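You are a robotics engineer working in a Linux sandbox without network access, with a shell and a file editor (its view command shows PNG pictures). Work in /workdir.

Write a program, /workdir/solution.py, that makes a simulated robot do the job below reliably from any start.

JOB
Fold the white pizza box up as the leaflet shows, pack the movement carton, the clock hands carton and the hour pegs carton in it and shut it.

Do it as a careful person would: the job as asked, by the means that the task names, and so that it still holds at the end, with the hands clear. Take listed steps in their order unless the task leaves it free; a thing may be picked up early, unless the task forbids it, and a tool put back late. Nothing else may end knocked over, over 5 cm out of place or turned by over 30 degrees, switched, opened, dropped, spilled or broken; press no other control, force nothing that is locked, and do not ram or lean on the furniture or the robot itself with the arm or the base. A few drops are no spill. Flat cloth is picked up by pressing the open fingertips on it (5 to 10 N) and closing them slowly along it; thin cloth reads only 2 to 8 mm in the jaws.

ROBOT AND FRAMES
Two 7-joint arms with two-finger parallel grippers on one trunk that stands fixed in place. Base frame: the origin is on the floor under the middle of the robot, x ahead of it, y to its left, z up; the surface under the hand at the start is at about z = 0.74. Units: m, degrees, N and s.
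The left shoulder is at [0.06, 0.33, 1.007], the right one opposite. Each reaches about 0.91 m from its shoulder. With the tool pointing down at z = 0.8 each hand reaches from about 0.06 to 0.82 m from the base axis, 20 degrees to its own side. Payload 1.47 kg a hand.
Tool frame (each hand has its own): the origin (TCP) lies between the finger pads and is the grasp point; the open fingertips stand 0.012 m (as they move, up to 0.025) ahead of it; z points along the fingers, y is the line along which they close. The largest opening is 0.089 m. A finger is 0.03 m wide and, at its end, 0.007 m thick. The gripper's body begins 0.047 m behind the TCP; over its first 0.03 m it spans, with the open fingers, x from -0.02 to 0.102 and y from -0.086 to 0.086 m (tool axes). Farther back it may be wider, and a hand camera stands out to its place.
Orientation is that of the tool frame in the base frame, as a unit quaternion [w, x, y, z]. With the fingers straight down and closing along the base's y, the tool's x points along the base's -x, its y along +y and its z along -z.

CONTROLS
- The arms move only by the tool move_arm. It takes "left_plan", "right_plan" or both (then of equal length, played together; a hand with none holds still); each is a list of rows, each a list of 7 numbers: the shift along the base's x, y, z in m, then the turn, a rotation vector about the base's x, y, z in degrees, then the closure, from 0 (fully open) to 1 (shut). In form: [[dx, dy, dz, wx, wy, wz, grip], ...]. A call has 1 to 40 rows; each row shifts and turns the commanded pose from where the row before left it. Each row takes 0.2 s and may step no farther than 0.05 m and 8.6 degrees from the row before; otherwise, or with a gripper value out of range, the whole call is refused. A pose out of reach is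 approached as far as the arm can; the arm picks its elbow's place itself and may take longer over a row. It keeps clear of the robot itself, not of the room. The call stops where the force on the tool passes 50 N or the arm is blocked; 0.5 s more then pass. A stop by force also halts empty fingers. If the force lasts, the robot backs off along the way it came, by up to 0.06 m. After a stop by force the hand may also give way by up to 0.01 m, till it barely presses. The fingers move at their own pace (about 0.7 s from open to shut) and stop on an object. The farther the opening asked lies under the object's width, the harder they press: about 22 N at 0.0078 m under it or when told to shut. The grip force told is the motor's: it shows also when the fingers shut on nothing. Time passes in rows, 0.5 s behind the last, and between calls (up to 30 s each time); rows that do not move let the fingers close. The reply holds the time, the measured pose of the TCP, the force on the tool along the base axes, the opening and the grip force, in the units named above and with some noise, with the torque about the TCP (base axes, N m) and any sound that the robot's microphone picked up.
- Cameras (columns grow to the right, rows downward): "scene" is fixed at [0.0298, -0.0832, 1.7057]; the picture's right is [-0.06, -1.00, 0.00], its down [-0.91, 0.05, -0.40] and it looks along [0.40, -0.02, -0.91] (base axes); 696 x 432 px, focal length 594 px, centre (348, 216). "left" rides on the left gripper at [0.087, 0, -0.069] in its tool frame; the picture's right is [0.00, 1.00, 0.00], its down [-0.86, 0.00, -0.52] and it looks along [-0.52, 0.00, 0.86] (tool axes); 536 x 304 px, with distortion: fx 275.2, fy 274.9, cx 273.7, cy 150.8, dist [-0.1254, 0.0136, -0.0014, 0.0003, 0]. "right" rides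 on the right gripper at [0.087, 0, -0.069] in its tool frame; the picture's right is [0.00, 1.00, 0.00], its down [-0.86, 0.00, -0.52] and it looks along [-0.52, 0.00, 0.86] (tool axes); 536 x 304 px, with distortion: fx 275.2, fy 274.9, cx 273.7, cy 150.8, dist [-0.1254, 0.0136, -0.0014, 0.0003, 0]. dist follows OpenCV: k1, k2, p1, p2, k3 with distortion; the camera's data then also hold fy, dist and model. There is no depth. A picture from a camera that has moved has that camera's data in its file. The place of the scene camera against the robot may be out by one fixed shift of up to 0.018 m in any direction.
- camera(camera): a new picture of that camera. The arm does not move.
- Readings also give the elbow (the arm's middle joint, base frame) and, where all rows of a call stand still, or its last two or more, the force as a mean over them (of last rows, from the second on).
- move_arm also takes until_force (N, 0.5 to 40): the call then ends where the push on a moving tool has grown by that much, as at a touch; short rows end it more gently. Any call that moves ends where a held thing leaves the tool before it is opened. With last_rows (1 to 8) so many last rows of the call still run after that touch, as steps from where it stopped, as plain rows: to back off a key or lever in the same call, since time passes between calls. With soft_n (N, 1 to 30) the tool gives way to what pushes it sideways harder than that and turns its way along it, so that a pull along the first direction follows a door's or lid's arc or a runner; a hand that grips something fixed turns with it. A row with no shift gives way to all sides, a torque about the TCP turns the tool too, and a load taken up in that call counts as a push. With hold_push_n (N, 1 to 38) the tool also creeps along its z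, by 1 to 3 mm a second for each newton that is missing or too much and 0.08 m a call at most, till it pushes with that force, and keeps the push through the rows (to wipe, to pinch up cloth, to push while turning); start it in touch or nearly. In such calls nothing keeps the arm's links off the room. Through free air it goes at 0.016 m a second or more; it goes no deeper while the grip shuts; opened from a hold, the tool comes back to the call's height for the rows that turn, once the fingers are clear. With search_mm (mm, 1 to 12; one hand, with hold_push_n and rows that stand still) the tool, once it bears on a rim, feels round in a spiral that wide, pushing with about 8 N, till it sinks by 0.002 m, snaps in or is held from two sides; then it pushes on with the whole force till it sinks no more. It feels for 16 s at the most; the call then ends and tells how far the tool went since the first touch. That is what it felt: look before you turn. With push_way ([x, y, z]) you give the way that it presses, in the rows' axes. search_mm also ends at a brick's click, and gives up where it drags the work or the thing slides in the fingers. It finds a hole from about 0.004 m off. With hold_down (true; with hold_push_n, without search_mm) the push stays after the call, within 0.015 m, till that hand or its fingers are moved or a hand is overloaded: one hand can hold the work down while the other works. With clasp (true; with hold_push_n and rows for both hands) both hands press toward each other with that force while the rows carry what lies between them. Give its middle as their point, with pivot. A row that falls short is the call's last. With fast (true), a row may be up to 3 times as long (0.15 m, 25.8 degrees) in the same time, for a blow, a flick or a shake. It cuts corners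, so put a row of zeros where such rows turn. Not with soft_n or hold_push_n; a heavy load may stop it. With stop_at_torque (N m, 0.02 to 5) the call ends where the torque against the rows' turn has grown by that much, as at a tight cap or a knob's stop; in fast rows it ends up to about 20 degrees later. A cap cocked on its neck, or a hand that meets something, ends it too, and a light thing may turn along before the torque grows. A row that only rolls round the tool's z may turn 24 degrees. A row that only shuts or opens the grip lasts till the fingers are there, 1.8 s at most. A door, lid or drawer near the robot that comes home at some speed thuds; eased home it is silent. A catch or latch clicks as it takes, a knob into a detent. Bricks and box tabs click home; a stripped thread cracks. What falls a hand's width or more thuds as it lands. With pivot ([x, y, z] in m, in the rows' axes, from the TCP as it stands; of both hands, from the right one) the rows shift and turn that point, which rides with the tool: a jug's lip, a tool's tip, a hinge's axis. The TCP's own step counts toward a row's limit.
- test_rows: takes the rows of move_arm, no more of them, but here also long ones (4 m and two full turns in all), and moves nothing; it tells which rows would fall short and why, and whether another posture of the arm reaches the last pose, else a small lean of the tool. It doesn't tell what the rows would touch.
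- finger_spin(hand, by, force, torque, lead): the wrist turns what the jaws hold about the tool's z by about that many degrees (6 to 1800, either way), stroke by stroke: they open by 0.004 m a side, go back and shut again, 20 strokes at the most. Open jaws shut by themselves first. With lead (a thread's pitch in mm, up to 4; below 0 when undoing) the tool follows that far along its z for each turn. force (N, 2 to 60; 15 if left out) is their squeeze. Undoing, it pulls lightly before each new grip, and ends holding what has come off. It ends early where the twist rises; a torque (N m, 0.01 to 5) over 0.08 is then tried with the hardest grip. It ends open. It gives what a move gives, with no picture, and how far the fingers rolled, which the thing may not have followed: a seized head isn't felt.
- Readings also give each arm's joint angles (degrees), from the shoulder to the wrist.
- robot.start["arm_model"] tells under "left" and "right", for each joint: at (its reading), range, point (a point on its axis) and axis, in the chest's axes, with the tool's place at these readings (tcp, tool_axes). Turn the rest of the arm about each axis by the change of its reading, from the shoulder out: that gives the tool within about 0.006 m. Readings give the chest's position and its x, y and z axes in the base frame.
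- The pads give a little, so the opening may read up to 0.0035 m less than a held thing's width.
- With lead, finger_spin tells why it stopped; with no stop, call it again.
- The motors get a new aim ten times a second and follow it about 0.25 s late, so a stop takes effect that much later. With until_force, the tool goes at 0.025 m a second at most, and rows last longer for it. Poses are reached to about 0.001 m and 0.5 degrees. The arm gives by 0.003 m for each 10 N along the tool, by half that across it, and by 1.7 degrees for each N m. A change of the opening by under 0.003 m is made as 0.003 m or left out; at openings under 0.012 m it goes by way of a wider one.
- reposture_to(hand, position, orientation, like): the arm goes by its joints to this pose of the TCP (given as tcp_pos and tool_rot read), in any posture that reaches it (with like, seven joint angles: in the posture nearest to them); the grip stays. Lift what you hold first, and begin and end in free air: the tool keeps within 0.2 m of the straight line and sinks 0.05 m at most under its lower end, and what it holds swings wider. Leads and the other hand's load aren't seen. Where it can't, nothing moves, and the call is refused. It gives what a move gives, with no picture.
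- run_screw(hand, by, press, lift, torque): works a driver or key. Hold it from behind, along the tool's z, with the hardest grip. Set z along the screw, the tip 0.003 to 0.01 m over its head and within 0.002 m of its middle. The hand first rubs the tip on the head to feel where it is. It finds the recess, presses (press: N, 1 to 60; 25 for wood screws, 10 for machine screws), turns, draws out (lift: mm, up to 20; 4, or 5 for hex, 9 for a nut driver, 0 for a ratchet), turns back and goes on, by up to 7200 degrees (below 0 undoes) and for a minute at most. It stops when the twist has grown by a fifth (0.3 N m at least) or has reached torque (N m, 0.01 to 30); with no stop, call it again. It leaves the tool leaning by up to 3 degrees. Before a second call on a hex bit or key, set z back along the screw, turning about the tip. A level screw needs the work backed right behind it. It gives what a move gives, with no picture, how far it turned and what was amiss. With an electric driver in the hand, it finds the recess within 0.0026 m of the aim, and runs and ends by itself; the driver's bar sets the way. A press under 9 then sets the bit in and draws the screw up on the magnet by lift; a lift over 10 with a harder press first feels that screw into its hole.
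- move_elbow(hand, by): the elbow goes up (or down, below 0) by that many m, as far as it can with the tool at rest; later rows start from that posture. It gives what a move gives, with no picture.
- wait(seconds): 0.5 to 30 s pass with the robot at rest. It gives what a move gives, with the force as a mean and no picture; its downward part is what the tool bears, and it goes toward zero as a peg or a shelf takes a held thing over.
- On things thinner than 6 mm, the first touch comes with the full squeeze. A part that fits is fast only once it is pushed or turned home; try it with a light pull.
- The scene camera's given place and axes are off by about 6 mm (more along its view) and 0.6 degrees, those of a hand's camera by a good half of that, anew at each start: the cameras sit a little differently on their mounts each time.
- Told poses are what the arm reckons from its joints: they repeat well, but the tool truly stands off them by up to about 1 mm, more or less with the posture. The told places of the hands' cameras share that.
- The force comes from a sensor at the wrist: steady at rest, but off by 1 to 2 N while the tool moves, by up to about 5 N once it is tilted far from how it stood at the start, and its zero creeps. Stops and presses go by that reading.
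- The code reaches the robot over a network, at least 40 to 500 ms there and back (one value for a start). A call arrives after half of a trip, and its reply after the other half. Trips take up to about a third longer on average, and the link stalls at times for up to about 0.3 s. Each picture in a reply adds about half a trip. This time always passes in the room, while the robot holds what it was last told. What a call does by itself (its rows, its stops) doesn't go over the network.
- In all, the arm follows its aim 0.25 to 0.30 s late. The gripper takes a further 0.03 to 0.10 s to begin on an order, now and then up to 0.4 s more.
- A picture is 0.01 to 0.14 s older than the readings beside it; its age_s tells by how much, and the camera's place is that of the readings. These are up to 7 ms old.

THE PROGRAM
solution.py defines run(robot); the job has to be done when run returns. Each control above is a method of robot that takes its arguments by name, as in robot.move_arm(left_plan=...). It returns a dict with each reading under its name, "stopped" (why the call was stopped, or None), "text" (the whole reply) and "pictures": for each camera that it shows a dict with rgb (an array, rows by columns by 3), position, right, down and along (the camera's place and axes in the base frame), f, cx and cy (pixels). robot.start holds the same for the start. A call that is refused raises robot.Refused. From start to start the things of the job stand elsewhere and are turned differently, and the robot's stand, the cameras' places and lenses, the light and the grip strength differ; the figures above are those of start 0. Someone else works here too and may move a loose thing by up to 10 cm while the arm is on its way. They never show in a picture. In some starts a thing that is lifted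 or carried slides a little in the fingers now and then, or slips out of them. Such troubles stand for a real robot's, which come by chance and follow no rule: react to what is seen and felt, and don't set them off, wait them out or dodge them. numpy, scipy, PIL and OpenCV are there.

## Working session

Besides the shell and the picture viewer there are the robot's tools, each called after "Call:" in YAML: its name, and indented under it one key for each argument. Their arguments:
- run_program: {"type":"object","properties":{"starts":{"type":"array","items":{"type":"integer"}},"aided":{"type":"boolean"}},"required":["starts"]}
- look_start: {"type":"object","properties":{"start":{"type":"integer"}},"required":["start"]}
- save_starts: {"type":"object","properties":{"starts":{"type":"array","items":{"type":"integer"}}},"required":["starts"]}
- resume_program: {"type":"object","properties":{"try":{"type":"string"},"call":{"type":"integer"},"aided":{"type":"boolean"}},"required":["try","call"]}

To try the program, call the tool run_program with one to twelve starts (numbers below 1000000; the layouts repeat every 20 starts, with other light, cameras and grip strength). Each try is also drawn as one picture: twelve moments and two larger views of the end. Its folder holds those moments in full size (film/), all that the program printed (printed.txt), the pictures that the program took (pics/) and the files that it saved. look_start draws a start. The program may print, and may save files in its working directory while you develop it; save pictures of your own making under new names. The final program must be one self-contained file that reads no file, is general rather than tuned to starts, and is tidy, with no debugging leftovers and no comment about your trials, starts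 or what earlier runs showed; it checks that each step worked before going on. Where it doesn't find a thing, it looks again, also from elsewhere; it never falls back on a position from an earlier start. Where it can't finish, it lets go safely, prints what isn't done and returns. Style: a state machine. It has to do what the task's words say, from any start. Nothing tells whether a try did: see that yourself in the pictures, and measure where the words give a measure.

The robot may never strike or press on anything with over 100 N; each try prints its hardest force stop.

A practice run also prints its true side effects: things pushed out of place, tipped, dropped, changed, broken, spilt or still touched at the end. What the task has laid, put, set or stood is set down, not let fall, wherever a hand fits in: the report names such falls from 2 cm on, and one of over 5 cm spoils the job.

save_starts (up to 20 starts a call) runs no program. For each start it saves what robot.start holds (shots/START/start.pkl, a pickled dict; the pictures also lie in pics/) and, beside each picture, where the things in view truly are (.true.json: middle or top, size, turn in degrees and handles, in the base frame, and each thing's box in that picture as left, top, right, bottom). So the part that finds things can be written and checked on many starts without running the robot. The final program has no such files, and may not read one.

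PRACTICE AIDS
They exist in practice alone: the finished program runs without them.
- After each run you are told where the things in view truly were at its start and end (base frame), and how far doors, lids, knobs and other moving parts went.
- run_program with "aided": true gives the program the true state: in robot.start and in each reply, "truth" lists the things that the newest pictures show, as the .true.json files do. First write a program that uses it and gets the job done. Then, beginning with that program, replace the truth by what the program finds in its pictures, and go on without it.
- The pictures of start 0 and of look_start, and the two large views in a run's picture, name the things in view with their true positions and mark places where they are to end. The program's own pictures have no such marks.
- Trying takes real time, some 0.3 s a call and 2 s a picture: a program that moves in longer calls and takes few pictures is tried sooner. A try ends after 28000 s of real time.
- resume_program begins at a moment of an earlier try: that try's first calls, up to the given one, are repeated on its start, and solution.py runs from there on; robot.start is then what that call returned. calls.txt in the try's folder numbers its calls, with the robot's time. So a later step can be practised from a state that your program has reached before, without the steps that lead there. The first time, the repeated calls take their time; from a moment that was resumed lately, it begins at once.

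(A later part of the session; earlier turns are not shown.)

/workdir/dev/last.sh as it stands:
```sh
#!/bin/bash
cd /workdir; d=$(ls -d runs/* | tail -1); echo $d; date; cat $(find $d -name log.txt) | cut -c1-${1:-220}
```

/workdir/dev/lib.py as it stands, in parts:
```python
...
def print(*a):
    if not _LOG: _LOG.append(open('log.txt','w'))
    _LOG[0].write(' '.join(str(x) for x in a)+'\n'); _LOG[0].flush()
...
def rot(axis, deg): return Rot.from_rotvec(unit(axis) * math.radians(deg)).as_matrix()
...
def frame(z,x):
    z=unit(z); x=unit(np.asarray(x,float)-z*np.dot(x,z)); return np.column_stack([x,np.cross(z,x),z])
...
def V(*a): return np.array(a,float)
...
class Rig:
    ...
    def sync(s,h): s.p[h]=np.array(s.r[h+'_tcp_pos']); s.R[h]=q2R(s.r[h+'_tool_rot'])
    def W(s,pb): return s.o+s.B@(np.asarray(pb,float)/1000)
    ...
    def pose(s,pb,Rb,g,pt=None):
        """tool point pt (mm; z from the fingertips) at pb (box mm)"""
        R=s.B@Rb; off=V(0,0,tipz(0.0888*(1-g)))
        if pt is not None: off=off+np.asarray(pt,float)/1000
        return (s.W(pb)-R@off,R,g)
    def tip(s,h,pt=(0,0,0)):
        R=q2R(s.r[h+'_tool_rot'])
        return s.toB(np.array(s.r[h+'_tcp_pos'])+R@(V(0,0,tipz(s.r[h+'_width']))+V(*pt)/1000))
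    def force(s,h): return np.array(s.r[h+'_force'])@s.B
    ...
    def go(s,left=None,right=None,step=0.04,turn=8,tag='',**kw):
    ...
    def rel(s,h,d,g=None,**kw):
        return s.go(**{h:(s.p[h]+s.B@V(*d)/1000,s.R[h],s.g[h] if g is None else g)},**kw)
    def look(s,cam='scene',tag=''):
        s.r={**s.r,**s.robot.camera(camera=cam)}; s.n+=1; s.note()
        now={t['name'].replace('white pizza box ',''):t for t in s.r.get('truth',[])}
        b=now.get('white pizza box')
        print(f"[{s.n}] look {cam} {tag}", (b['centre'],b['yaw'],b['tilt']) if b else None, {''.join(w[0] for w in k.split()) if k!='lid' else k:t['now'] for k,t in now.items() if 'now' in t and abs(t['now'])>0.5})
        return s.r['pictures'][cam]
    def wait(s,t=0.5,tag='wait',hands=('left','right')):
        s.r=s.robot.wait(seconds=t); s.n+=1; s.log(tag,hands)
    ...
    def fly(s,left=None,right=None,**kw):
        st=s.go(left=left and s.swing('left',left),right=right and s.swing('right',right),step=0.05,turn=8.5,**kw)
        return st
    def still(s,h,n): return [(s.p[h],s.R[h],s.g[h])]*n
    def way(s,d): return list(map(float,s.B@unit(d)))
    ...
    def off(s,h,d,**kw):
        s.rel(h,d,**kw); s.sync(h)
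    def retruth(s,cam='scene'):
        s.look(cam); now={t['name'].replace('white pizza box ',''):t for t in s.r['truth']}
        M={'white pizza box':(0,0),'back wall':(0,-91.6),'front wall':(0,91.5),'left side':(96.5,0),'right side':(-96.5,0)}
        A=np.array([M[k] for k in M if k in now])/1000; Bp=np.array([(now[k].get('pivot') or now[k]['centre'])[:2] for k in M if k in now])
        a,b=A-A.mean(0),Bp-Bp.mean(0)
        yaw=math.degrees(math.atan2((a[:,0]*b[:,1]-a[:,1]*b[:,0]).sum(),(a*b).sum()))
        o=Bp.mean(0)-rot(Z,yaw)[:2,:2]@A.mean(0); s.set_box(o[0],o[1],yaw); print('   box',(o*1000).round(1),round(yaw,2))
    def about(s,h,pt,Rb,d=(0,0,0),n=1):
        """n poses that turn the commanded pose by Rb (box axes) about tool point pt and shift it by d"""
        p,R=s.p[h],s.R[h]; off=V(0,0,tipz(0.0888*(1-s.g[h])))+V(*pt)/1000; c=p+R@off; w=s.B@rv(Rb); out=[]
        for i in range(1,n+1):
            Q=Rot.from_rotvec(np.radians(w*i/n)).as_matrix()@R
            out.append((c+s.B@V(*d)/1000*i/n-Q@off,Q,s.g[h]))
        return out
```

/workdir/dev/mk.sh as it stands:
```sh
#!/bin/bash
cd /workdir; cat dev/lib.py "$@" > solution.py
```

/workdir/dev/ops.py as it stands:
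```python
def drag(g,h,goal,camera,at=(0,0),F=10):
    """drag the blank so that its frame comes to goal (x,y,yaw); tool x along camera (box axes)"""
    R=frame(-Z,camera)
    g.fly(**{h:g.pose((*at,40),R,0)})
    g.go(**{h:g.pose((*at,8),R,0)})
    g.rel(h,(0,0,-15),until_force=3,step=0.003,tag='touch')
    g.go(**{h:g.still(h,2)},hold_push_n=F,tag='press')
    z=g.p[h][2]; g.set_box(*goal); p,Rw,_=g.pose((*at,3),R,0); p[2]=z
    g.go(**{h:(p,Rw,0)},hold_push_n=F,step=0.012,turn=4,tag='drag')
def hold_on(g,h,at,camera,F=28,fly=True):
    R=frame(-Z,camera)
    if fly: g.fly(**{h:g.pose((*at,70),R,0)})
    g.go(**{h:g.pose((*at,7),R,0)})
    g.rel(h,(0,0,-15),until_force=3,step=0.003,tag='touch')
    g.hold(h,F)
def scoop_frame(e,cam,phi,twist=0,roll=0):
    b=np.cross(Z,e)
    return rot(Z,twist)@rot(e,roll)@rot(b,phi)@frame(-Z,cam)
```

Call:
run_program:
  starts: [0]
  aided: true

```text
start 0: the program ran to its end; ended at 15 s after 10 calls; force stops 0; side effects: set box is still touched; picture: runs/015_start0/film.png
truly, at the start (base frame, m): white pizza box middle [0.423, -0.136, 0.741], turned -174.0 degrees; movement carton middle [0.559, 0.179, 0.763], turned 100.0 degrees; white pizza box inside top [0.423, -0.138, 0.743], turned -174.0 degrees; clock hands carton middle [0.475, 0.163, 0.76], turned 100.0 degrees; hour pegs carton middle [0.401, 0.15, 0.761], turned 100.0 degrees; box folding leaflet middle [0.672, -0.198, 0.873], turned -84.0 degrees; white pizza box left side middle [0.543, -0.123, 0.741], turned to 0.0 degrees (shut 90.0, open 0.0); white pizza box left back ear middle [0.556, -0.238, 0.741], turned to 0.0 degrees (shut 90.0, open 0.0); white pizza box back wall middle [0.436, -0.252, 0.741], turned to -0.0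 degrees (shut 90.0, open 0.0); white pizza box left front ear middle [0.53, -0.006, 0.741], turned to -0.0 degrees (shut 90.0, open 0.0); order goods board middle [0.48, 0.164, 0.746], turned 100.0 degrees; white pizza box front wall middle [0.41, -0.021, 0.741], turned to -0.0 degrees (shut 90.0, open 0.0); white pizza box left lid wing middle [0.559, -0.353, 0.741], turned to 0.0 degrees (shut 90.0, open 0.0); white pizza box wall top middle [0.407, 0.007, 0.741], turned to -0.0 degrees (shut 90.0, open 0.0); white pizza box lid middle [0.449, -0.362, 0.741], turned to 0.0 degrees (shut 90.0, open 0.0); white pizza box right side middle [0.303, -0.15, 0.741], turned to 0.0 degrees (shut 90.0, open 0.0)
truly, at the end (base frame, m): white pizza box middle [0.377, -0.159, 0.741], turned -173.0 degrees; movement carton middle [0.559, 0.179, 0.763], turned 100.0 degrees; white pizza box inside top [0.377, -0.16, 0.743], turned -173.0 degrees; clock hands carton middle [0.475, 0.163, 0.76], turned 100.0 degrees; hour pegs carton middle [0.401, 0.15, 0.761], turned 100.0 degrees; white pizza box left side middle [0.497, -0.144, 0.742], turned to 0.0 degrees (shut 90.0, open 0.0); white pizza box back wall middle [0.391, -0.274, 0.741], turned to 0.0 degrees (shut 90.0, open 0.0); white pizza box front wall middle [0.363, -0.043, 0.742], turned to 0.0 degrees (shut 90.0, open 0.0); white pizza box left back ear middle [0.511, -0.259, 0.742], turned to 0.0 degrees (shut 90.0, open 0.0); white pizza box left front ear middle [0.483, -0.027, 0.742], turned to 0.0 degrees (shut 90.0, open 0.0); white pizza box wall top middle [0.359, -0.015, 0.742], turned to 0.0 degrees (shut 90.0, open 0.0); white pizza box right side middle [0.257, -0.173, 0.742], turned to 0.0 degrees (shut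 90.0, open 0.0); white pizza box inner wall middle [0.356, 0.012, 0.742], turned to -0.0 degrees (shut 90.0, open 0.0); white pizza box right back ear middle [0.271, -0.288, 0.742], turned to 0.0 degrees (shut 90.0, open 0.0); white pizza box right front ear middle [0.242, -0.057, 0.742], turned to 0.0 degrees (shut 90.0, open 0.0); white pizza box lid middle [0.405, -0.384, 0.741], turned to -0.0 degrees (shut 90.0, open 0.0)
truly, parts that move: white pizza box left side turns from 90 (shut) to 0 (open) degrees: 0 at the start, 0 to 0 on the way, 0 at the end; white pizza box left back ear turns from 90 (shut) to 0 (open) degrees: 0 at the start, 0 to 0 on the way, 0 at the end; white pizza box back wall turns from 90 (shut) to 0 (open) degrees: -0 at the start, -0 to -0 on the way, 0 at the end; white pizza box left front ear turns from 90 (shut) to 0 (open) degrees: -0 at the start, -0 to -0 on the way, 0 at the end; white pizza box front wall turns from 90 (shut) to 0 (open) degrees: -0 at the start, -0 to -0 on the way, 0 at the end; white pizza box left lid wing turns from 90 (shut) to 0 (open) degrees: 0 at the start, 0 to 0 on the way, 0 at the end; white pizza box wall top turns from 90 (shut) to 0 (open) degrees: -0 at the start, -0 to -0 on the way, 0 at the end; white pizza box lid turns from 90 (shut) to 0 (open) degrees: 0 at the start, 0 to 0 on the way, -0 at the end
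```

```bash
cd /workdir; dev/last.sh; cat runs/015*/calls.txt | cut -c1-150
```

```text
runs/015_start0
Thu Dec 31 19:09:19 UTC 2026
[1] look scene  ([0.423, -0.136, 0.741], -174.0, 0) {}
   box [ 423. -136.] 6.41
[2] 3.5  | l tip[-149.6  198.8  230.9] err[ 0.4 -1.2  0.8] rot0.3 F[ 0.1 -0.4  0.3] w45.6
[3] 8.5  | r tip[40.7 -0.3 40.7] err[ 0.7 -0.3  0.7] rot0.5 F[ 0.3 -0.   0.4] w88.8
[4] 9.4  | r tip[41.2  0.2  9.4] err[1.2 0.3 1.4] rot0.3 F[ 0.3 -0.   0.2] w88.8
[5] 10.8 touch | r tip[41.   0.1  3. ] err[0. 0. 0.] rot0.0 F[-0.1  0.5  0.9] w88.8 STOP touch
[6] 11.8 press | r tip[41.2  0.8  3.1] err[0. 0. 0.] rot0.0 F[-4.1 -0.  10.9] w89.3
[7] 13.6 drag | r tip[45.3  0.6  2.6] err[0. 0. 0.] rot0.0 F[2.7 2.4 8.8] w89.6
[8] 14.8 hold | r tip[45.3  1.3  2.5] err[0. 0. 0.] rot0.0 F[-4.9 -0.2 29.2] w89.9
[9] look right  ([0.377, -0.159, 0.741], -173.0, 0) {}
   box [ 377.  -158.6] 6.88
[10] look scene  ([0.377, -0.159, 0.741], -173.0, 0) {}
   box [ 377.  -158.6] 6.88
1 0.1 s camera
2 3.5 s move_arm
3 8.5 s move_arm
4 9.4 s move_arm
5 10.8 s move_arm
6 11.8 s move_arm
7 13.6 s move_arm
8 14.8 s move_arm
9 14.9 s camera
10 15.0 s camera
```

```bash
cd /workdir; cat > dev/e2.py <<'E'
def run(robot):
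    g=Rig(robot); g.retruth(); h='left'; g.g['right']=0
    gr=0.45; w=88.8*(1-gr)/2
    e=-X; b=np.cross(Z,e); cam=-Y; L=145.6; at=30*Y
    s=np.sign(frame(-Z,cam)[:,1]@e); k=np.sign(cam@b)
    A=(15*k,s*w,0); B=(-15*k,s*w,0)    # A at +b
    def rep(): print('     A',g.tip(h,A),'B',g.tip(h,B))
    # twist about z by +t moves +b toward -e  (A leads)
    phi=8; tw=5
    R=scoop_frame(e,cam,phi,tw)
    g.fly(**{h:g.pose(e*(L+6)+at+Z*30,R,gr,A)})
    g.go(**{h:g.pose(e*(L+4)+at+Z*5,R,gr,A)})
    g.rel(h,(0,0,-15),until_force=2,step=0.002,tag='touch table'); rep()
    kw=dict(hold_push_n=6,push_way=g.way(-e))
    g.go(**{h:g.still(h,4)},tag='press',**kw); rep()
    g.go(**{h:g.about(h,B,rot(e,12),(0,0,0.5),3)},tag='roll',**kw); rep(); g.look()
    g.go(**{h:g.about(h,A,rot(Z,-2*tw),(0,0,0),3)},tag='twist',**kw); rep(); g.look()
    for i in range(8):
        g.go(**{h:g.about(h,B,rot(b,1.5)@rot(e,-1.5),Z*4-e*(0.5+0.5*i),2)},tag='up',**kw); rep(); g.look()
        if g.force(h)@e<1: break
E
dev/mk.sh dev/ops.py dev/e2.py
```

```text
(no output)
```

Call:
resume_program:
  try: "015_start0"
  call: 10
  aided: true

```text
start 0: the program ran to its end; ended at 27 s after 15 calls; force stops 0; side effects: set box is still touched; picture: runs/016_start0/film.png
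truly, at the start (base frame, m): white pizza box middle [0.423, -0.136, 0.741], turned -174.0 degrees; movement carton middle [0.559, 0.179, 0.763], turned 100.0 degrees; white pizza box inside top [0.423, -0.138, 0.743], turned -174.0 degrees; clock hands carton middle [0.475, 0.163, 0.76], turned 100.0 degrees; hour pegs carton middle [0.401, 0.15, 0.761], turned 100.0 degrees; box folding leaflet middle [0.672, -0.198, 0.873], turned -84.0 degrees; white pizza box left side middle [0.543, -0.123, 0.741], turned to 0.0 degrees (shut 90.0, open 0.0); white pizza box left back ear middle [0.556, -0.238, 0.741], turned to 0.0 degrees (shut 90.0, open 0.0); white pizza box back wall middle [0.436, -0.252, 0.741], turned to -0.0 degrees (shut 90.0, open 0.0); white pizza box left front ear middle [0.53, -0.006, 0.741], turned to -0.0 degrees (shut 90.0, open 0.0); order goods board middle [0.48, 0.164, 0.746], turned 100.0 degrees; white pizza box front wall middle [0.41, -0.021, 0.741], turned to -0.0 degrees (shut 90.0, open 0.0); white pizza box left lid wing middle [0.559, -0.353, 0.741], turned to 0.0 degrees (shut 90.0, open 0.0); white pizza box wall top middle [0.407, 0.007, 0.741], turned to -0.0 degrees (shut 90.0, open 0.0); white pizza box lid middle [0.449, -0.362, 0.741], turned to 0.0 degrees (shut 90.0, open 0.0); white pizza box right side middle [0.303, -0.15, 0.741], turned to 0.0 degrees (shut 90.0, open 0.0)
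truly, at the end (base frame, m): white pizza box middle [0.378, -0.158, 0.741], turned -173.0 degrees; movement carton middle [0.559, 0.179, 0.763], turned 100.0 degrees; white pizza box inside top [0.379, -0.16, 0.743], turned -173.0 degrees; clock hands carton middle [0.475, 0.163, 0.76], turned 100.0 degrees; hour pegs carton middle [0.401, 0.15, 0.761], turned 100.0 degrees; white pizza box right side middle [0.258, -0.172, 0.741], turned to -0.0 degrees (shut 90.0, open 0.0); white pizza box right front ear middle [0.244, -0.056, 0.742], turned to 0.0 degrees (shut 90.0, open 0.0); white pizza box left side middle [0.499, -0.144, 0.742], turned to 0.0 degrees (shut 90.0, open 0.0); white pizza box back wall middle [0.392, -0.273, 0.741], turned to 0.0 degrees (shut 90.0, open 0.0); white pizza box front wall middle [0.365, -0.042, 0.742], turned to 0.0 degrees (shut 90.0, open 0.0); white pizza box left back ear middle [0.512, -0.259, 0.742], turned to 0.0 degrees (shut 90.0, open 0.0); white pizza box left front ear middle [0.485, -0.027, 0.742], turned to 0.0 degrees (shut 90.0, open 0.0); white pizza box wall top middle [0.361, -0.015, 0.742], turned to -0.0 degrees (shut 90.0, open 0.0); white pizza box right back ear middle [0.272, -0.287, 0.742], turned to 0.0 degrees (shut 90.0, open 0.0); white pizza box inner wall middle [0.358, 0.012, 0.742], turned to -0.0 degrees (shut 90.0, open 0.0); white pizza box lid middle [0.405, -0.384, 0.741], turned to -0.0 degrees (shut 90.0, open 0.0)
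truly, parts that move: white pizza box left side turns from 90 (shut) to 0 (open) degrees: 0 at the start, 0 to 0 on the way, 0 at the end; white pizza box left back ear turns from 90 (shut) to 0 (open) degrees: 0 at the start, 0 to 0 on the way, 0 at the end; white pizza box back wall turns from 90 (shut) to 0 (open) degrees: -0 at the start, -0 to -0 on the way, 0 at the end; white pizza box left front ear turns from 90 (shut) to 0 (open) degrees: -0 at the start, -0 to -0 on the way, 0 at the end; white pizza box front wall turns from 90 (shut) to 0 (open) degrees: -0 at the start, -0 to -0 on the way, 0 at the end; white pizza box left lid wing turns from 90 (shut) to 0 (open) degrees: 0 at the start, 0 to 0 on the way, 0 at the end; white pizza box wall top turns from 90 (shut) to 0 (open) degrees: -0 at the start, -0 to -0 on the way, -0 at the end; white pizza box lid turns from 90 (shut) to 0 (open) degrees: 0 at the start, 0 to 0 on the way, -0 at the end
```

```bash
cd /workdir; dev/last.sh
```

```text
runs/016_start0
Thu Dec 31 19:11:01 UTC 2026
[1] look scene  ([0.377, -0.159, 0.741], -173.0, 0) {}
   box [ 377.  -158.6] 6.88
[2] 17.1  | l tip[-129.2   46.3   33.1] err[-0.4 -0.8 -0.3] rot0.2 F[ 0.  -0.6  0.3] w48.7
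[3] 17.9  | l tip[-126.7   46.8    8. ] err[ 0.2 -0.3 -0.4] rot0.3 F[-0.1 -0.3 -0.1] w48.7
[4] 19.3 touch table | l tip[-126.8   47.1    4.4] err[0. 0. 0.] rot0.0 F[-0.2 -0.2 -0.1] w48.7 STOP touch
     A [-149.6   30.     1.1] B [-152.2   59.9    1.1]
[5] 20.8 press | l tip[-121.1   46.3    4.3] err[0. 0. 0.] rot0.0 F[-5.3 -0.6 -0.2] w50.1
     A [-144.1   29.5    1.1] B [-146.4   59.4    1.1]
[6] 22.0 roll | l tip[-118.9   47.1    7.5] err[0. 0. 0.] rot0.0 F[-5.3 -2.  -0.8] w50.1
     A [-141.7   29.7    8. ] B [-144.3   59.     1.8]
[7] look scene  ([0.377, -0.158, 0.741], -173.0, 0) {'rs': 0.9}
[8] 23.6 twist | l tip[-119.8   43.4    6.7] err[0. 0. 0.] rot0.0 F[-8.  -1.1 -0.5] w50.4
     A [-145.3   30.3    7.2] B [-142.8   59.5    0.9]
[9] look scene  ([0.378, -0.158, 0.741], -173.0, 0) {}
[10] 24.8 up | l tip[-119.6   43.3   10.4] err[0. 0. 0.] rot0.0 F[-6.5 -0.9 -1.5] w50.1
     A [-145.1   30.2    9.9] B [-142.4   59.6    4.4]
[11] look scene  ([0.378, -0.158, 0.741], -173.0, 0) {'rs': 4.0}
[12] 26.0 up | l tip[-119.    43.4   13.5] err[0. 0. 0.] rot0.0 F[-6.2  0.2 -1.9] w50.1
     A [-144.4   30.3   11.9] B [-141.6   59.9    7.5]
[13] look scene  ([0.378, -0.158, 0.741], -173.0, 0) {'rs': 7.4}
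[14] 27.1 up | l tip[-112.1   42.9   19.9] err[0. 0. 0.] rot0.0 F[ 0.5 -0.3 -0.3] w48.7
     A [-137.4   29.8   17.1] B [-134.7   59.4   13.4]
[15] look scene  ([0.378, -0.158, 0.741], -173.0, 0) {}
```

```bash
cd /workdir; cat > dev/e2.py <<'E'
def run(robot):
    g=Rig(robot); g.retruth(); h='left'; g.g['right']=0
    for gr,phi,tw,F,ro,n in ((0.3,5,6,7,11,8),(0.3,5,12,7,11,8),(0.3,5,12,7,11,4)):
        print('=====',gr,phi,tw,F,ro,n)
        w=88.8*(1-gr)/2
        e=-X; b=np.cross(Z,e); cam=-Y; L=145.6; at=0*Y
        s=np.sign(frame(-Z,cam)[:,1]@e); k=np.sign(cam@b)
        A=(15*k,s*w,0); B=(-15*k,s*w,0)    # A at +b
        def rep(): print('     A',g.tip(h,A),'B',g.tip(h,B))
        R=scoop_frame(e,cam,phi,tw)
        g.fly(**{h:g.pose(e*(L+6)+at+Z*20,R,gr,A)})
        g.go(**{h:g.pose(e*(L+3)+at+Z*4,R,gr,A)})
        g.rel(h,(0,0,-15),until_force=2,step=0.002,tag='touch table'); rep()
        kw=dict(hold_push_n=F,push_way=g.way(-e))
        g.go(**{h:g.still(h,4)},tag='press',**kw); rep()
        for i in range(2):
            g.go(**{h:g.about(h,B,rot(e,ro/2),(0,0,0.25),n//2)},tag='roll',**kw); rep(); g.look()
        g.go(**{h:g.about(h,A,rot(Z,-tw-4),(0,0,0),n)},tag='twist',**kw); rep(); g.look()
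        g.off(h,e*15+Z*5); g.retruth()
E
dev/mk.sh dev/ops.py dev/e2.py
```

```text
(no output)
```

Call:
resume_program:
  try: "015_start0"
  call: 10
  aided: true

```text
start 0: the program ran to its end; ended at 50 s after 37 calls; force stops 0; side effects: set box is still touched; picture: runs/017_start0/film.png
truly, at the start (base frame, m): white pizza box middle [0.423, -0.136, 0.741], turned -174.0 degrees; movement carton middle [0.559, 0.179, 0.763], turned 100.0 degrees; white pizza box inside top [0.423, -0.138, 0.743], turned -174.0 degrees; clock hands carton middle [0.475, 0.163, 0.76], turned 100.0 degrees; hour pegs carton middle [0.401, 0.15, 0.761], turned 100.0 degrees; box folding leaflet middle [0.672, -0.198, 0.873], turned -84.0 degrees; white pizza box left side middle [0.543, -0.123, 0.741], turned to 0.0 degrees (shut 90.0, open 0.0); white pizza box left back ear middle [0.556, -0.238, 0.741], turned to 0.0 degrees (shut 90.0, open 0.0); white pizza box back wall middle [0.436, -0.252, 0.741], turned to -0.0 degrees (shut 90.0, open 0.0); white pizza box left front ear middle [0.53, -0.006, 0.741], turned to -0.0 degrees (shut 90.0, open 0.0); order goods board middle [0.48, 0.164, 0.746], turned 100.0 degrees; white pizza box front wall middle [0.41, -0.021, 0.741], turned to -0.0 degrees (shut 90.0, open 0.0); white pizza box left lid wing middle [0.559, -0.353, 0.741], turned to 0.0 degrees (shut 90.0, open 0.0); white pizza box wall top middle [0.407, 0.007, 0.741], turned to -0.0 degrees (shut 90.0, open 0.0); white pizza box lid middle [0.449, -0.362, 0.741], turned to 0.0 degrees (shut 90.0, open 0.0); white pizza box right side middle [0.303, -0.15, 0.741], turned to 0.0 degrees (shut 90.0, open 0.0)
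truly, at the end (base frame, m): white pizza box middle [0.379, -0.158, 0.741], turned -173.0 degrees; movement carton middle [0.559, 0.179, 0.763], turned 100.0 degrees; white pizza box inside top [0.379, -0.16, 0.743], turned -173.0 degrees; clock hands carton middle [0.475, 0.163, 0.76], turned 100.0 degrees; hour pegs carton middle [0.401, 0.15, 0.761], turned 100.0 degrees; white pizza box right side middle [0.258, -0.173, 0.742], turned to 0.7 degrees (shut 90.0, open 0.0); white pizza box left side middle [0.499, -0.143, 0.742], turned to 0.0 degrees (shut 90.0, open 0.0); white pizza box right front ear middle [0.244, -0.056, 0.742], turned to 0.0 degrees (shut 90.0, open 0.0); white pizza box back wall middle [0.393, -0.273, 0.741], turned to 0.0 degrees (shut 90.0, open 0.0); white pizza box front wall middle [0.364, -0.043, 0.742], turned to 0.0 degrees (shut 90.0, open 0.0); white pizza box right back ear middle [0.273, -0.288, 0.742], turned to 0.0 degrees (shut 90.0, open 0.0); white pizza box left back ear middle [0.513, -0.258, 0.742], turned to 0.0 degrees (shut 90.0, open 0.0); white pizza box left front ear middle [0.484, -0.027, 0.742], turned to 0.0 degrees (shut 90.0, open 0.0); white pizza box wall top middle [0.361, -0.015, 0.742], turned to -0.0 degrees (shut 90.0, open 0.0); white pizza box inner wall middle [0.358, 0.012, 0.742], turned to -0.0 degrees (shut 90.0, open 0.0); white pizza box lid middle [0.406, -0.384, 0.741], turned to -0.0 degrees (shut 90.0, open 0.0)
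truly, parts that move: white pizza box left side turns from 90 (shut) to 0 (open) degrees: 0 at the start, 0 to 0 on the way, 0 at the end; white pizza box left back ear turns from 90 (shut) to 0 (open) degrees: 0 at the start, 0 to 0 on the way, 0 at the end; white pizza box back wall turns from 90 (shut) to 0 (open) degrees: -0 at the start, -0 to -0 on the way, 0 at the end; white pizza box left front ear turns from 90 (shut) to 0 (open) degrees: -0 at the start, -0 to -0 on the way, 0 at the end; white pizza box front wall turns from 90 (shut) to 0 (open) degrees: -0 at the start, -0 to -0 on the way, 0 at the end; white pizza box left lid wing turns from 90 (shut) to 0 (open) degrees: 0 at the start, 0 to 0 on the way, 0 at the end; white pizza box wall top turns from 90 (shut) to 0 (open) degrees: -0 at the start, -0 to -0 on the way, -0 at the end; white pizza box lid turns from 90 (shut) to 0 (open) degrees: 0 at the start, 0 to 0 on the way, -0 at the end
```

```bash
cd /workdir; dev/last.sh
```

```text
runs/017_start0
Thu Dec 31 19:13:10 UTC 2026
[1] look scene  ([0.377, -0.159, 0.741], -173.0, 0) {}
   box [ 377.  -158.6] 6.88
===== 0.3 5 6 7 11 8
[2] 18.1  | l tip[-121.5   17.7   22.8] err[ 1.  -0.5 -0. ] rot0.3 F[-0.1 -0.2  0.1] w62.7
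[3] 18.9  | l tip[-118.6   17.8    6.9] err[ 0.9 -0.4  0.1] rot0.5 F[-0.2 -0.4 -0.2] w62.7
[4] 20.2 touch table | l tip[-118.9   18.4    3.3] err[0. 0. 0.] rot0.0 F[-0.2 -0.1  0.1] w62.7 STOP touch
     A [-148.2    0.4    0.7] B [-151.2   30.2    0.8]
[5] 21.6 press | l tip[-114.    18.     3.5] err[0. 0. 0.] rot0.0 F[-6.  -0.3  0.1] w64.1
     A [-143.4    0.2    1.1] B [-146.2   30.1    1.2]
[6] 23.1 roll | l tip[-113.7   18.1    4.3] err[0. 0. 0.] rot0.0 F[-6.2  0.4 -0.2] w64.1
     A [-143.1    0.1    3.4] B [-145.9   29.8    0.6]
[7] look scene  ([0.377, -0.159, 0.741], -173.0, 0) {'rs': 2.9}
[8] 24.6 roll | l tip[-113.5   18.3    5.3] err[0. 0. 0.] rot0.0 F[-6.8 -1.7 -1.7] w64.1
     A [-142.9    0.3    6.3] B [-145.7   29.6    0.6]
[9] look scene  ([0.377, -0.159, 0.741], -173.0, 0) {'rs': 6.0}
[10] 26.9 twist | l tip[-112.3   13.4    5.3] err[0. 0. 0.] rot0.0 F[-7.6 -0.2 -1.1] w64.4
     A [-144.3    0.6    6.4] B [-142.3   30.     0.7]
[11] look scene  ([0.378, -0.158, 0.741], -173.0, 0) {'rs': 5.8}
[12] 28.7  | l tip[-121.4   13.1   10.1] err[ 5.9 -0.2  0.2] rot0.0 F[-0.  -0.2 -0.6] w62.7
[13] look scene  ([0.378, -0.158, 0.741], -173.0, 0) {'rs': 0.6}
   box [ 378. -158.] 7.01
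===== 0.3 5 12 7 11 8
[14] 30.0  | l tip[-124.5   21.9   23.4] err[-0.1  0.8  0.6] rot0.3 F[ 0.1 -0.1 -0.2] w62.7
[15] 30.9  | l tip[-121.5   20.7    7.2] err[-0.2 -0.3  0.4] rot0.3 F[ 0.2 -0.2 -0.1] w62.7
[16] 32.3 touch table | l tip[-122.1   21.5    3.7] err[0. 0. 0.] rot0.0 F[-0.2 -0.2  0.2] w62.7 STOP touch
     A [-149.2    0.3    1. ] B [-155.5   29.6    0.8]
[17] 33.7 press | l tip[-116.2   20.6    3.4] err[0. 0. 0.] rot0.0 F[-6.   0.4  0.5] w64.1
     A [-143.5   -0.3    0.8] B [-149.6   29.1    0.7]
[18] 35.2 roll | l tip[-116.3   21.     4.2] err[0. 0. 0.] rot0.0 F[-7.2 -1.4 -1.2] w64.4
     A [-143.6   -0.1    3.5] B [-149.7   29.1    0.7]
[19] look scene  ([0.378, -0.158, 0.741], -173.0, 0) {'rs': 3.3}
[20] 36.7 roll | l tip[-115.5   21.     5. ] err[0. 0. 0.] rot0.0 F[-6.4 -1.5 -1.1] w64.4
     A [-142.8   -0.     6.4] B [-148.9   28.8    0.8]
[21] look scene  ([0.378, -0.158, 0.741], -173.0, 0) {'rs': 6.3}
[22] 39.1 twist | l tip[-112.8   13.3    4.9] err[0. 0. 0.] rot0.0 F[-8.  -0.7 -1.2] w64.4
     A [-144.8    0.5    6.5] B [-142.8   29.8    0.8]
[23] look scene  ([0.378, -0.158, 0.741], -173.0, 0) {'rs': 5.5}
[24] 40.0  | l tip[-120.5   14.1   10. ] err[7.  0.9 0.5] rot0.8 F[-0.2 -0.1 -0.2] w62.7
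[25] look scene  ([0.378, -0.158, 0.741], -173.0, 0) {'rs': 0.7}
   box [ 378.4 -158. ] 7.18
===== 0.3 5 12 7 11 4
[26] 41.5  | l tip[-124.7   21.1   24.1] err[-0.3  0.   1.3] rot0.1 F[-0.2 -0.2  0. ] w62.7
[27] 42.4  | l tip[-122.1   21.3    7.1] err[-0.7  0.2  0.3] rot0.1 F[-0.2  0.   0.1] w62.7
[28] 43.8 touch table | l tip[-122.2   20.7    3.7] err[0. 0. 0.] rot0.0 F[-0.1  0.  -0.1] w62.7 STOP touch
     A [-149.4   -0.4    1. ] B [-155.6   29.     1. ]
[29] 45.2 press | l tip[-116.2   20.7    3.4] err[0. 0. 0.] rot0.0 F[-5.3 -0.5 -0.2] w64.1
     A [-143.5   -0.2    0.9] B [-149.5   29.2    0.9]
[30] 46.2 roll | l tip[-115.8   20.6    4.2] err[0. 0. 0.] rot0.0 F[-6.4 -1.3 -0.7] w64.1
     A [-143.2   -0.4    3.5] B [-149.1   28.9    0.9]
[31] look scene  ([0.378, -0.158, 0.741], -173.0, 0) {'rs': 3.2}
[32] 47.4 roll | l tip[-115.8   20.7    4.5] err[0. 0. 0.] rot0.0 F[-6.1 -1.5 -1.6] w64.1
     A [-143.2   -0.2    5.9] B [-149.1   28.6    0.4]
[33] look scene  ([0.378, -0.158, 0.741], -173.0, 0) {'rs': 6.0}
[34] 48.9 twist | l tip[-113.    12.7    5. ] err[0. 0. 0.] rot0.0 F[-7.6 -0.9 -0.9] w64.4
     A [-145.1    0.1    6.4] B [-142.9   29.5    0.9]
[35] look scene  ([0.379, -0.158, 0.741], -173.0, 0) {'rs': 5.4}
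[36] 49.9  | l tip[-121.5   13.2   10.6] err[6.4 0.6 1. ] rot0.5 F[-0.  -0.1 -0.3] w62.7
[37] look scene  ([0.379, -0.158, 0.741], -173.0, 0) {'rs': 0.7}
   box [ 378.6 -158. ] 7.18
```

```bash
cd /workdir; cat >> dev/ops.py <<'E'
def follow(g,h,path,**kw):
    """play the nominal path as steps from wherever the hand is aimed now"""
    g.p[h],g.R[h]=path[0][0],path[0][1]
    return g.go(**{h:path[1:]},**kw)
def scoop(g,h,H,e,L,cam,verbose=False,top=75):
    """raise the flap with hinge point H, outward way e and length L; ends with the flap at top degrees"""
    gr=0.3; w=88.8*(1-gr)/2; b=np.cross(Z,e)
    s=np.sign(frame(-Z,cam)[:,1]@e); k=np.sign(cam@b)
    A=(15*k,s*w,0); B=(-15*k,s*w,0)
    R=scoop_frame(e,cam,5,8)
    g.fly(**{h:g.pose(H+e*(L+6)+Z*25,R,gr,A)})
    g.go(**{h:g.pose(H+e*(L+4)+Z*4,R,gr,A)})
    g.rel(h,(0,0,-15),until_force=2,step=0.002,tag='touch table')
    kw=dict(hold_push_n=7,push_way=g.way(-e))
    g.go(**{h:g.still(h,4)},tag='press',**kw)
    g.go(**{h:g.about(h,B,rot(e,11),(0,0,0.5),6)},tag='roll',**kw)
    g.go(**{h:g.about(h,A,rot(Z,-12),(0,0,0),4)},tag='twist',**kw)
    if verbose: g.look()
    def at(t):
        a=math.radians(t); phi=np.interp(t,(6,30),(5,20)); f=np.interp(t,(6,30),(1,0)); d=np.interp(t,(6,40,75),(4.5,6,10))
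        C=H+e*(L*math.cos(a)+1.5*math.sin(a))+Z*(1.5+L*math.sin(a)-1.5*math.cos(a))
        R=scoop_frame(e,cam,phi,-4*f,11*f)
        return g.pose(C+R[:,2]*d,R,gr,B)
    follow(g,h,[at(t) for t in np.arange(6,37,3)],tag='up',**kw); print('   B',g.tip(h,B))
    if verbose: g.look()
    follow(g,h,[at(t) for t in np.linspace(36,top,7)],tag='up2'); print('   B',g.tip(h,B))
    if verbose: g.look()
    g.sync(h)
def flap_pose(g,H,e,cam,t,r,gr,lift=0):
    """tool along the flap that stands at t degrees, tips r from the hinge"""
    R=scoop_frame(e,cam,90-t)
    return g.pose(H+Z*(1.5+lift)-R[:,2]*r,R,gr)
E
cat > dev/e2.py <<'E'
def run(robot):
    g=Rig(robot); g.retruth(); h='left'; g.g['right']=0
    H=V(-96.5,0,0); e=-X; cam=-Y
    scoop(g,h,H,e,49.1,cam,True)
    p=flap_pose(g,H,e,cam,65,20,1)
    g.go(**{h:(p[0],p[1],0.3)},step=0.012); g.sync(h); g.go(**{h:(p[0],p[1],0.3)}); g.look()
    g.go(**{h:p},tag='close'); g.look()
    g.off('right',(0,0,40)); g.fly(right=g.pose((60,-200,200),frame(-Z,X),0))
    for top in (100,110,115,120):
        g.go(**{h:[flap_pose(g,H,e,cam,t,20,1,1) for t in ([70,78,86,94] if top==100 else [94,100])+[top]]},tag=f'over {top}'); g.look()
        print(g.r['left_ft_torque'])
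        g.go(**{h:[flap_pose(g,H,e,cam,t,20,1,1) for t in (top-8,top-16,top-24)]},tag=f'back {top-24}'); g.look()
        p=flap_pose(g,H,e,cam,top-24,20,1,1)
        g.go(**{h:(p[0],p[1],0.7)},tag='open'); g.look()
        if top<120: g.go(**{h:p},tag='close')
E
dev/mk.sh dev/ops.py dev/e2.py
```

```text
(no output)
```

Call:
resume_program:
  try: "015_start0"
  call: 10
  aided: true

```text
start 0: the program ran to its end; ended at 59 s after 46 calls; force stops 0; side effects: set box right side is still touched; picture: runs/018_start0/film.png
truly, at the start (base frame, m): white pizza box middle [0.423, -0.136, 0.741], turned -174.0 degrees; movement carton middle [0.559, 0.179, 0.763], turned 100.0 degrees; white pizza box inside top [0.423, -0.138, 0.743], turned -174.0 degrees; clock hands carton middle [0.475, 0.163, 0.76], turned 100.0 degrees; hour pegs carton middle [0.401, 0.15, 0.761], turned 100.0 degrees; box folding leaflet middle [0.672, -0.198, 0.873], turned -84.0 degrees; white pizza box left side middle [0.543, -0.123, 0.741], turned to 0.0 degrees (shut 90.0, open 0.0); white pizza box left back ear middle [0.556, -0.238, 0.741], turned to 0.0 degrees (shut 90.0, open 0.0); white pizza box back wall middle [0.436, -0.252, 0.741], turned to -0.0 degrees (shut 90.0, open 0.0); white pizza box left front ear middle [0.53, -0.006, 0.741], turned to -0.0 degrees (shut 90.0, open 0.0); order goods board middle [0.48, 0.164, 0.746], turned 100.0 degrees; white pizza box front wall middle [0.41, -0.021, 0.741], turned to -0.0 degrees (shut 90.0, open 0.0); white pizza box left lid wing middle [0.559, -0.353, 0.741], turned to 0.0 degrees (shut 90.0, open 0.0); white pizza box wall top middle [0.407, 0.007, 0.741], turned to -0.0 degrees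 (shut 90.0, open 0.0); white pizza box lid middle [0.449, -0.362, 0.741], turned to 0.0 degrees (shut 90.0, open 0.0); white pizza box right side middle [0.303, -0.15, 0.741], turned to 0.0 degrees (shut 90.0, open 0.0)
truly, at the end (base frame, m): white pizza box middle [0.395, -0.158, 0.742], turned -175.0 degrees; movement carton middle [0.559, 0.179, 0.763], turned 100.0 degrees; white pizza box inside top [0.395, -0.159, 0.743], turned -175.0 degrees; clock hands carton middle [0.475, 0.163, 0.76], turned 100.0 degrees; hour pegs carton middle [0.401, 0.15, 0.761], turned 100.0 degrees; white pizza box right side middle [0.288, -0.168, 0.763], turned to 62.7 degrees (shut 90.0, open 0.0); white pizza box right back ear middle [0.299, -0.283, 0.763], turned to 0.0 degrees (shut 90.0, open 0.0); white pizza box right front ear middle [0.276, -0.051, 0.763], turned to 0.0 degrees (shut 90.0, open 0.0); white pizza box back wall middle [0.406, -0.274, 0.741], turned to 0.0 degrees (shut 90.0, open 0.0); white pizza box front wall middle [0.384, -0.042, 0.742], turned to -0.0 degrees (shut 90.0, open 0.0); white pizza box wall top middle [0.381, -0.014, 0.741], turned to 0.0 degrees (shut 90.0, open 0.0); white pizza box inner wall middle [0.378, 0.013, 0.742], turned to 0.0 degrees (shut 90.0, open 0.0); white pizza box lid middle [0.416, -0.384, 0.741], turned to 0.0 degrees (shut 90.0, open 0.0); white pizza box left lid wing middle [0.527, -0.377, 0.742], turned to 0.0 degrees (shut 90.0, open 0.0); white pizza box right lid wing middle [0.306, -0.398, 0.742], turned to 0.0 degrees (shut 90.0, open 0.0); white pizza box left side middle [0.515, -0.146, 0.742], turned to 0.0 degrees (shut 90.0, open 0.0)
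truly, parts that move: white pizza box left side turns from 90 (shut) to 0 (open) degrees: 0 at the start, 0 to 0 on the way, 0 at the end; white pizza box left back ear turns from 90 (shut) to 0 (open) degrees: 0 at the start, 0 to 0 on the way, 0 at the end; white pizza box back wall turns from 90 (shut) to 0 (open) degrees: -0 at the start, -0 to -0 on the way, 0 at the end; white pizza box left front ear turns from 90 (shut) to 0 (open) degrees: -0 at the start, -0 to -0 on the way, 0 at the end; white pizza box front wall turns from 90 (shut) to 0 (open) degrees: -0 at the start, -0 to -0 on the way, -0 at the end; white pizza box left lid wing turns from 90 (shut) to 0 (open) degrees: 0 at the start, 0 to 0 on the way, 0 at the end; white pizza box wall top turns from 90 (shut) to 0 (open) degrees: -0 at the start, -0 to -0 on the way, 0 at the end; white pizza box lid turns from 90 (shut) to 0 (open) degrees: 0 at the start, 0 to 0 on the way, 0 at the end
```

```bash
cd /workdir; dev/last.sh
```

```text
runs/018_start0
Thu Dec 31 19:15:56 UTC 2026
[1] look scene  ([0.377, -0.159, 0.741], -173.0, 0) {}
   box [ 377.  -158.6] 6.88
[2] 17.4  | l tip[-123.6   19.1   27.8] err[-0.6 -0.1 -0. ] rot0.1 F[-0.4 -0.5 -0.1] w62.7
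[3] 18.4  | l tip[-121.8   19.     6.8] err[-0.8 -0.2 -0. ] rot0.1 F[-0.  -0.1 -0.1] w62.7
[4] 19.8 touch table | l tip[-121.4   19.1    3.5] err[0. 0. 0.] rot0.0 F[-0.1 -0.2  0. ] w62.7 STOP touch
[5] 21.2 press | l tip[-114.9   18.8    3.3] err[0. 0. 0.] rot0.0 F[-5.8 -0.4  0.1] w64.1
[6] 23.1 roll | l tip[-114.    18.9    5.2] err[0. 0. 0.] rot0.0 F[-6.8 -1.7 -1.7] w64.1
[7] 24.5 twist | l tip[-112.7   13.     4.9] err[0. 0. 0.] rot0.0 F[-7.4 -0.6 -1.1] w64.4
[8] look scene  ([0.378, -0.158, 0.741], -173.0, 0) {'rs': 5.8}
[9] 27.3 up | l tip[-104.6   15.7   32.4] err[0. 0. 0.] rot0.0 F[-6.8  0.  -2.4] w64.4
   B [-134.1   30.9   22.9]
[10] look scene  ([0.379, -0.158, 0.741], -173.0, 0) {}
[11] 29.2 up2 | l tip[-74.2  14.6  49.7] err[ 4.7 29.7 -0.2] rot2.2 F[-5.4  0.2  0.9] w64.1
   B [-103.7   29.7   40.2]
[12] look scene  ([0.379, -0.158, 0.741], -173.0, 0) {}
[13] 30.9  | l tip[-102.7    0.7   22.6] err[ 3.7  0.6 -0.7] rot0.7 F[-0.  -0.1 -0.3] w62.7
[14] 31.8  | l tip[-107.    -0.1   23.5] err[-0.4 -0.1  0.2] rot0.2 F[-0.1  0.1 -0.1] w62.7
[15] look scene  ([0.379, -0.158, 0.741], -173.0, 0) {'rs': 36.6}
[16] 33.3 close | l tip[-104.3   -1.2   22.4] err[ 0.4 -1.3  2.9] rot0.4 F[ 0.6 -0.2  3.2] w2.8
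[17] look scene  ([0.379, -0.158, 0.741], -173.0, 0) {'rs': 63.9}
[18] 34.3  | r tip[26.7 -8.2 28.6] err[ -5.9  -2.4 -13.3] rot0.5 F[-0.3  0.  -0.2] w88.8
[19] 36.1  | r tip[  59.9 -200.1  200.6] err[-0.1 -0.1  0.6] rot0.3 F[-0.2  0.5  0.3] w88.8
[20] 37.9 over 100 | l tip[-93.   -1.4  24.9] err[-0.  -1.4  2.9] rot0.3 F[0.  0.4 3.3] w2.8
[21] look scene  ([0.377, -0.159, 0.741], -173.0, 0) {'rs': 99.1}
[0.08, -0.22, 0.0]
[22] 39.2 back 76 | l tip[-101.7   -2.1   24.3] err[-0.5 -2.   2.6] rot0.3 F[-0.2 -1.5  2.4] w2.8
[23] look scene  ([0.377, -0.159, 0.741], -173.0, 0) {}
[24] 40.4 open | l tip[-101.1    0.2   21.4] err[0.2 0.  0.1] rot0.4 F[-0.1 -0.1 -0.2] w26.9
[25] look scene  ([0.386, -0.157, 0.742], -174.0, 0) {}
[26] 41.7 close | l tip[-97.   -1.9  28.8] err[ 3.9 -2.   7.1] rot0.9 F[ 3.3  1.  10. ] w3.6
[27] 43.7 over 110 | l tip[-86.5  -1.8  28.3] err[ 3.1 -1.9  7.2] rot0.6 F[ 1.7  0.8 11.9] w2.8
[28] look scene  ([0.378, -0.159, 0.741], -174.0, 0) {'rs': 108.9}
[0.22, -0.11, -0.08]
[29] 45.0 back 86 | l tip[-97.9  -3.   29.3] err[-0.2 -2.8  7.1] rot0.6 F[-1.2  1.1 10.6] w2.8
[30] look scene  ([0.378, -0.159, 0.741], -173.0, 0) {'rs': 85.3}
[31] 46.6 open | l tip[-97.8  -2.8  29. ] err[-0.1 -2.6  7.1] rot0.7 F[-0.5  0.1 -0.2] w26.9
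[32] look scene  ([0.388, -0.159, 0.742], -174.0, 0) {'rs': 58.1}
[33] 47.7 close | l tip[-95.   -4.4  34.4] err[ 2.4 -4.2 12.3] rot1.2 F[1.8 0.4 6.8] w5.6
[34] 49.3 over 115 | l tip[-81.7  -4.5  32.5] err[ 6.2 -4.4 12.2] rot0.7 F[ 4.7 -0.2 18.2] w3.1
[35] look scene  ([0.378, -0.158, 0.741], -173.0, 0) {'rs': 113.9}
[0.09, -0.02, 0.05]
[36] 50.8 back 91 | l tip[-95.4  -4.6  34.3] err[ 0.7 -4.4 12.1] rot0.7 F[-0.3  0.7 17.3] w2.8
[37] look scene  ([0.378, -0.159, 0.741], -173.0, 0) {'rs': 90.3}
[38] 52.4 open | l tip[-95.6  -4.6  34. ] err[ 0.4 -4.3 12.1] rot0.7 F[-0.1 -0.3 -0.1] w26.9
[39] look scene  ([0.388, -0.158, 0.742], -174.0, 0) {'rs': 62.8}
[40] 53.5 close | l tip[-93.6  -5.4  37.1] err[ 2.2 -5.1 15.1] rot1.0 F[1.1 0.2 3.8] w5.9
[41] 55.2 over 120 | l tip[-78.8  -5.4  39.6] err[ 7.7 -5.1 20.3] rot1.0 F[ 4.4  4.2 34.3] w7.3
[42] look scene  ([0.393, -0.156, 0.741], -173.0, 0) {'rs': 95.1}
[0.39, 0.01, 0.05]
[43] 56.5 back 96 | l tip[-92.1  -6.1  35.9] err[ 2.1 -5.7 14. ] rot1.0 F[-0.4  0.7 20.5] w7.3
[44] look scene  ([0.393, -0.156, 0.741], -173.0, 0) {'rs': 74.0}
[45] 58.5 open | l tip[-89.5  -6.5  37.5] err[ 4.5 -6.1 15.7] rot1.5 F[-0.1  0.2 -0.2] w26.9
[46] look scene  ([0.395, -0.158, 0.742], -175.0, 0) {'rs': 62.7}
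```

```bash
cd /workdir; cat > dev/e2.py <<'E'
def ang(g,name,cams=('left','scene','right')):
    for c in cams:
        g.r={**g.r,**g.robot.camera(camera=c)}; g.n+=1
        for t in g.r['truth']:
            if t['name'].endswith(name): return t['now']
def run(robot):
    g=Rig(robot); g.retruth(); h='left'; g.g['right']=0
    H=V(-96.5,0,0); e=-X; cam=-Y
    g.off('right',(0,0,40)); g.fly(right=g.pose((60,-300,250),frame(-Z,X),0))
    rest=37
    for top,hold in ((90,0),(90,5),(90,15),(115,0),(115,5),(130,0),(130,5),(142,0)):
        t0=max(rest,50)
        p=flap_pose(g,H,e,cam,t0,24,1)
        g.go(**{h:(p[0],p[1],0.6)}); g.sync(h); g.go(**{h:p},tag='close')
        lift=0.5+0.7*max(0,g.force(h)[2])
        g.go(**{h:[flap_pose(g,H,e,cam,t,24,1,lift) for t in np.linspace(t0,top,int((top-t0)/8)+2)]},tag=f'over {top}')
        T=lambda: (np.array(g.r['left_ft_torque'])+np.cross(np.array(g.r['left_tcp_pos'])-g.W(H+Z*1.5),g.r['left_force']))@g.B[:,1]
        print('   M',round(T(),3))
        if hold:
            for i in range(hold//5): g.wait(5,hands=[h]); print('   M',round(T(),3))
        a=ang(g,'right side')
        back=max(top-50,50)
        g.go(**{h:[flap_pose(g,H,e,cam,t,24,1,lift) for t in np.linspace(top,back,8)]},tag='back'); print('   M',round(T(),3))
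        p=flap_pose(g,H,e,cam,back,24,1,lift)
        g.go(**{h:(p[0],p[1],0.5)},tag='open'); g.sync(h); rest=ang(g,'right side'); g.wait(2,hands=[h])
        print('=== bent',a,'hold',hold,'rest',rest,ang(g,'right side'))
        g.retruth()
E
dev/mk.sh dev/ops.py dev/e2.py; grep -n . runs/018_start0/calls.txt | sed -n 20,28p
```

```text
20:20 27.4 s camera
21:21 29.2 s move_arm
22:22 29.4 s camera
23:23 30.9 s move_arm
24:24 31.8 s move_arm
25:25 31.8 s camera
26:26 33.3 s move_arm
27:27 33.4 s camera
28:28 34.3 s move_arm
```

Call:
resume_program:
  try: "018_start0"
  call: 25
  aided: true

```text
start 0: the program ran to its end; ended at 165 s after 89 calls; force stops 0; side effects: none; picture: runs/019_start0/film.png
truly, at the start (base frame, m): white pizza box middle [0.423, -0.136, 0.741], turned -174.0 degrees; movement carton middle [0.559, 0.179, 0.763], turned 100.0 degrees; white pizza box inside top [0.423, -0.138, 0.743], turned -174.0 degrees; clock hands carton middle [0.475, 0.163, 0.76], turned 100.0 degrees; hour pegs carton middle [0.401, 0.15, 0.761], turned 100.0 degrees; box folding leaflet middle [0.672, -0.198, 0.873], turned -84.0 degrees; white pizza box left side middle [0.543, -0.123, 0.741], turned to 0.0 degrees (shut 90.0, open 0.0); white pizza box left back ear middle [0.556, -0.238, 0.741], turned to 0.0 degrees (shut 90.0, open 0.0); white pizza box back wall middle [0.436, -0.252, 0.741], turned to -0.0 degrees (shut 90.0, open 0.0); white pizza box left front ear middle [0.53, -0.006, 0.741], turned to -0.0 degrees (shut 90.0, open 0.0); order goods board middle [0.48, 0.164, 0.746], turned 100.0 degrees; white pizza box front wall middle [0.41, -0.021, 0.741], turned to -0.0 degrees (shut 90.0, open 0.0); white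 pizza box left lid wing middle [0.559, -0.353, 0.741], turned to 0.0 degrees (shut 90.0, open 0.0); white pizza box wall top middle [0.407, 0.007, 0.741], turned to -0.0 degrees (shut 90.0, open 0.0); white pizza box lid middle [0.449, -0.362, 0.741], turned to 0.0 degrees (shut 90.0, open 0.0); white pizza box right side middle [0.303, -0.15, 0.741], turned to 0.0 degrees (shut 90.0, open 0.0)
truly, at the end (base frame, m): white pizza box middle [0.365, -0.151, 0.742], turned -168.0 degrees; movement carton middle [0.559, 0.179, 0.763], turned 100.0 degrees; white pizza box inside top [0.365, -0.152, 0.743], turned -168.0 degrees; hour pegs carton middle [0.401, 0.15, 0.761], turned 100.0 degrees; white pizza box right side middle [0.252, -0.176, 0.757], turned to 39.0 degrees (shut 90.0, open 0.0); white pizza box right back ear middle [0.277, -0.289, 0.757], turned to 0.0 degrees (shut 90.0, open 0.0); white pizza box right front ear middle [0.227, -0.061, 0.757], turned to -0.0 degrees (shut 90.0, open 0.0); white pizza box back wall middle [0.39, -0.264, 0.741], turned to -0.0 degrees (shut 90.0, open 0.0); white pizza box front wall middle [0.34, -0.037, 0.742], turned to 0.0 degrees (shut 90.0, open 0.0); white pizza box wall top middle [0.334, -0.01, 0.742], turned to -0.0 degrees (shut 90.0, open 0.0); white pizza box inner wall middle [0.328, 0.017, 0.742], turned to -0.0 degrees (shut 90.0, open 0.0); white pizza box left side middle [0.483, -0.125, 0.742], turned to 0.6 degrees (shut 90.0, open 0.0); white pizza box left back ear middle [0.508, -0.238, 0.742], turned to 0.1 degrees (shut 90.0, open 0.0); white pizza box left front ear middle [0.458, -0.01, 0.742], turned to 0.2 degrees (shut 90.0, open 0.0); white pizza box right lid wing middle [0.306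, -0.4, 0.742], turned to 0.1 degrees (shut 90.0, open 0.0); white pizza box lid middle [0.414, -0.373, 0.741], turned to 0.0 degrees (shut 90.0, open 0.0)
truly, parts that move: white pizza box left side turns from 90 (shut) to 0 (open) degrees: 0 at the start, 0 to 0.6 on the way, 0.6 at the end; white pizza box left back ear turns from 90 (shut) to 0 (open) degrees: 0 at the start, 0 to 0.1 on the way, 0.1 at the end; white pizza box back wall turns from 90 (shut) to 0 (open) degrees: -0 at the start, -0.3 to 0.1 on the way, -0 at the end; white pizza box left front ear turns from 90 (shut) to 0 (open) degrees: -0 at the start, -0 to 0.2 on the way, 0.2 at the end; white pizza box front wall turns from 90 (shut) to 0 (open) degrees: -0 at the start, -0 to 0.2 on the way, 0 at the end; white pizza box left lid wing turns from 90 (shut) to 0 (open) degrees: 0 at the start, 0 to 0 on the way, 0 at the end; white pizza box wall top turns from 90 (shut) to 0 (open) degrees: -0 at the start, -0 to -0 on the way, -0 at the end; white pizza box lid turns from 90 (shut) to 0 (open) degrees: 0 at the start, 0 to 0.2 on the way, 0 at the end
```

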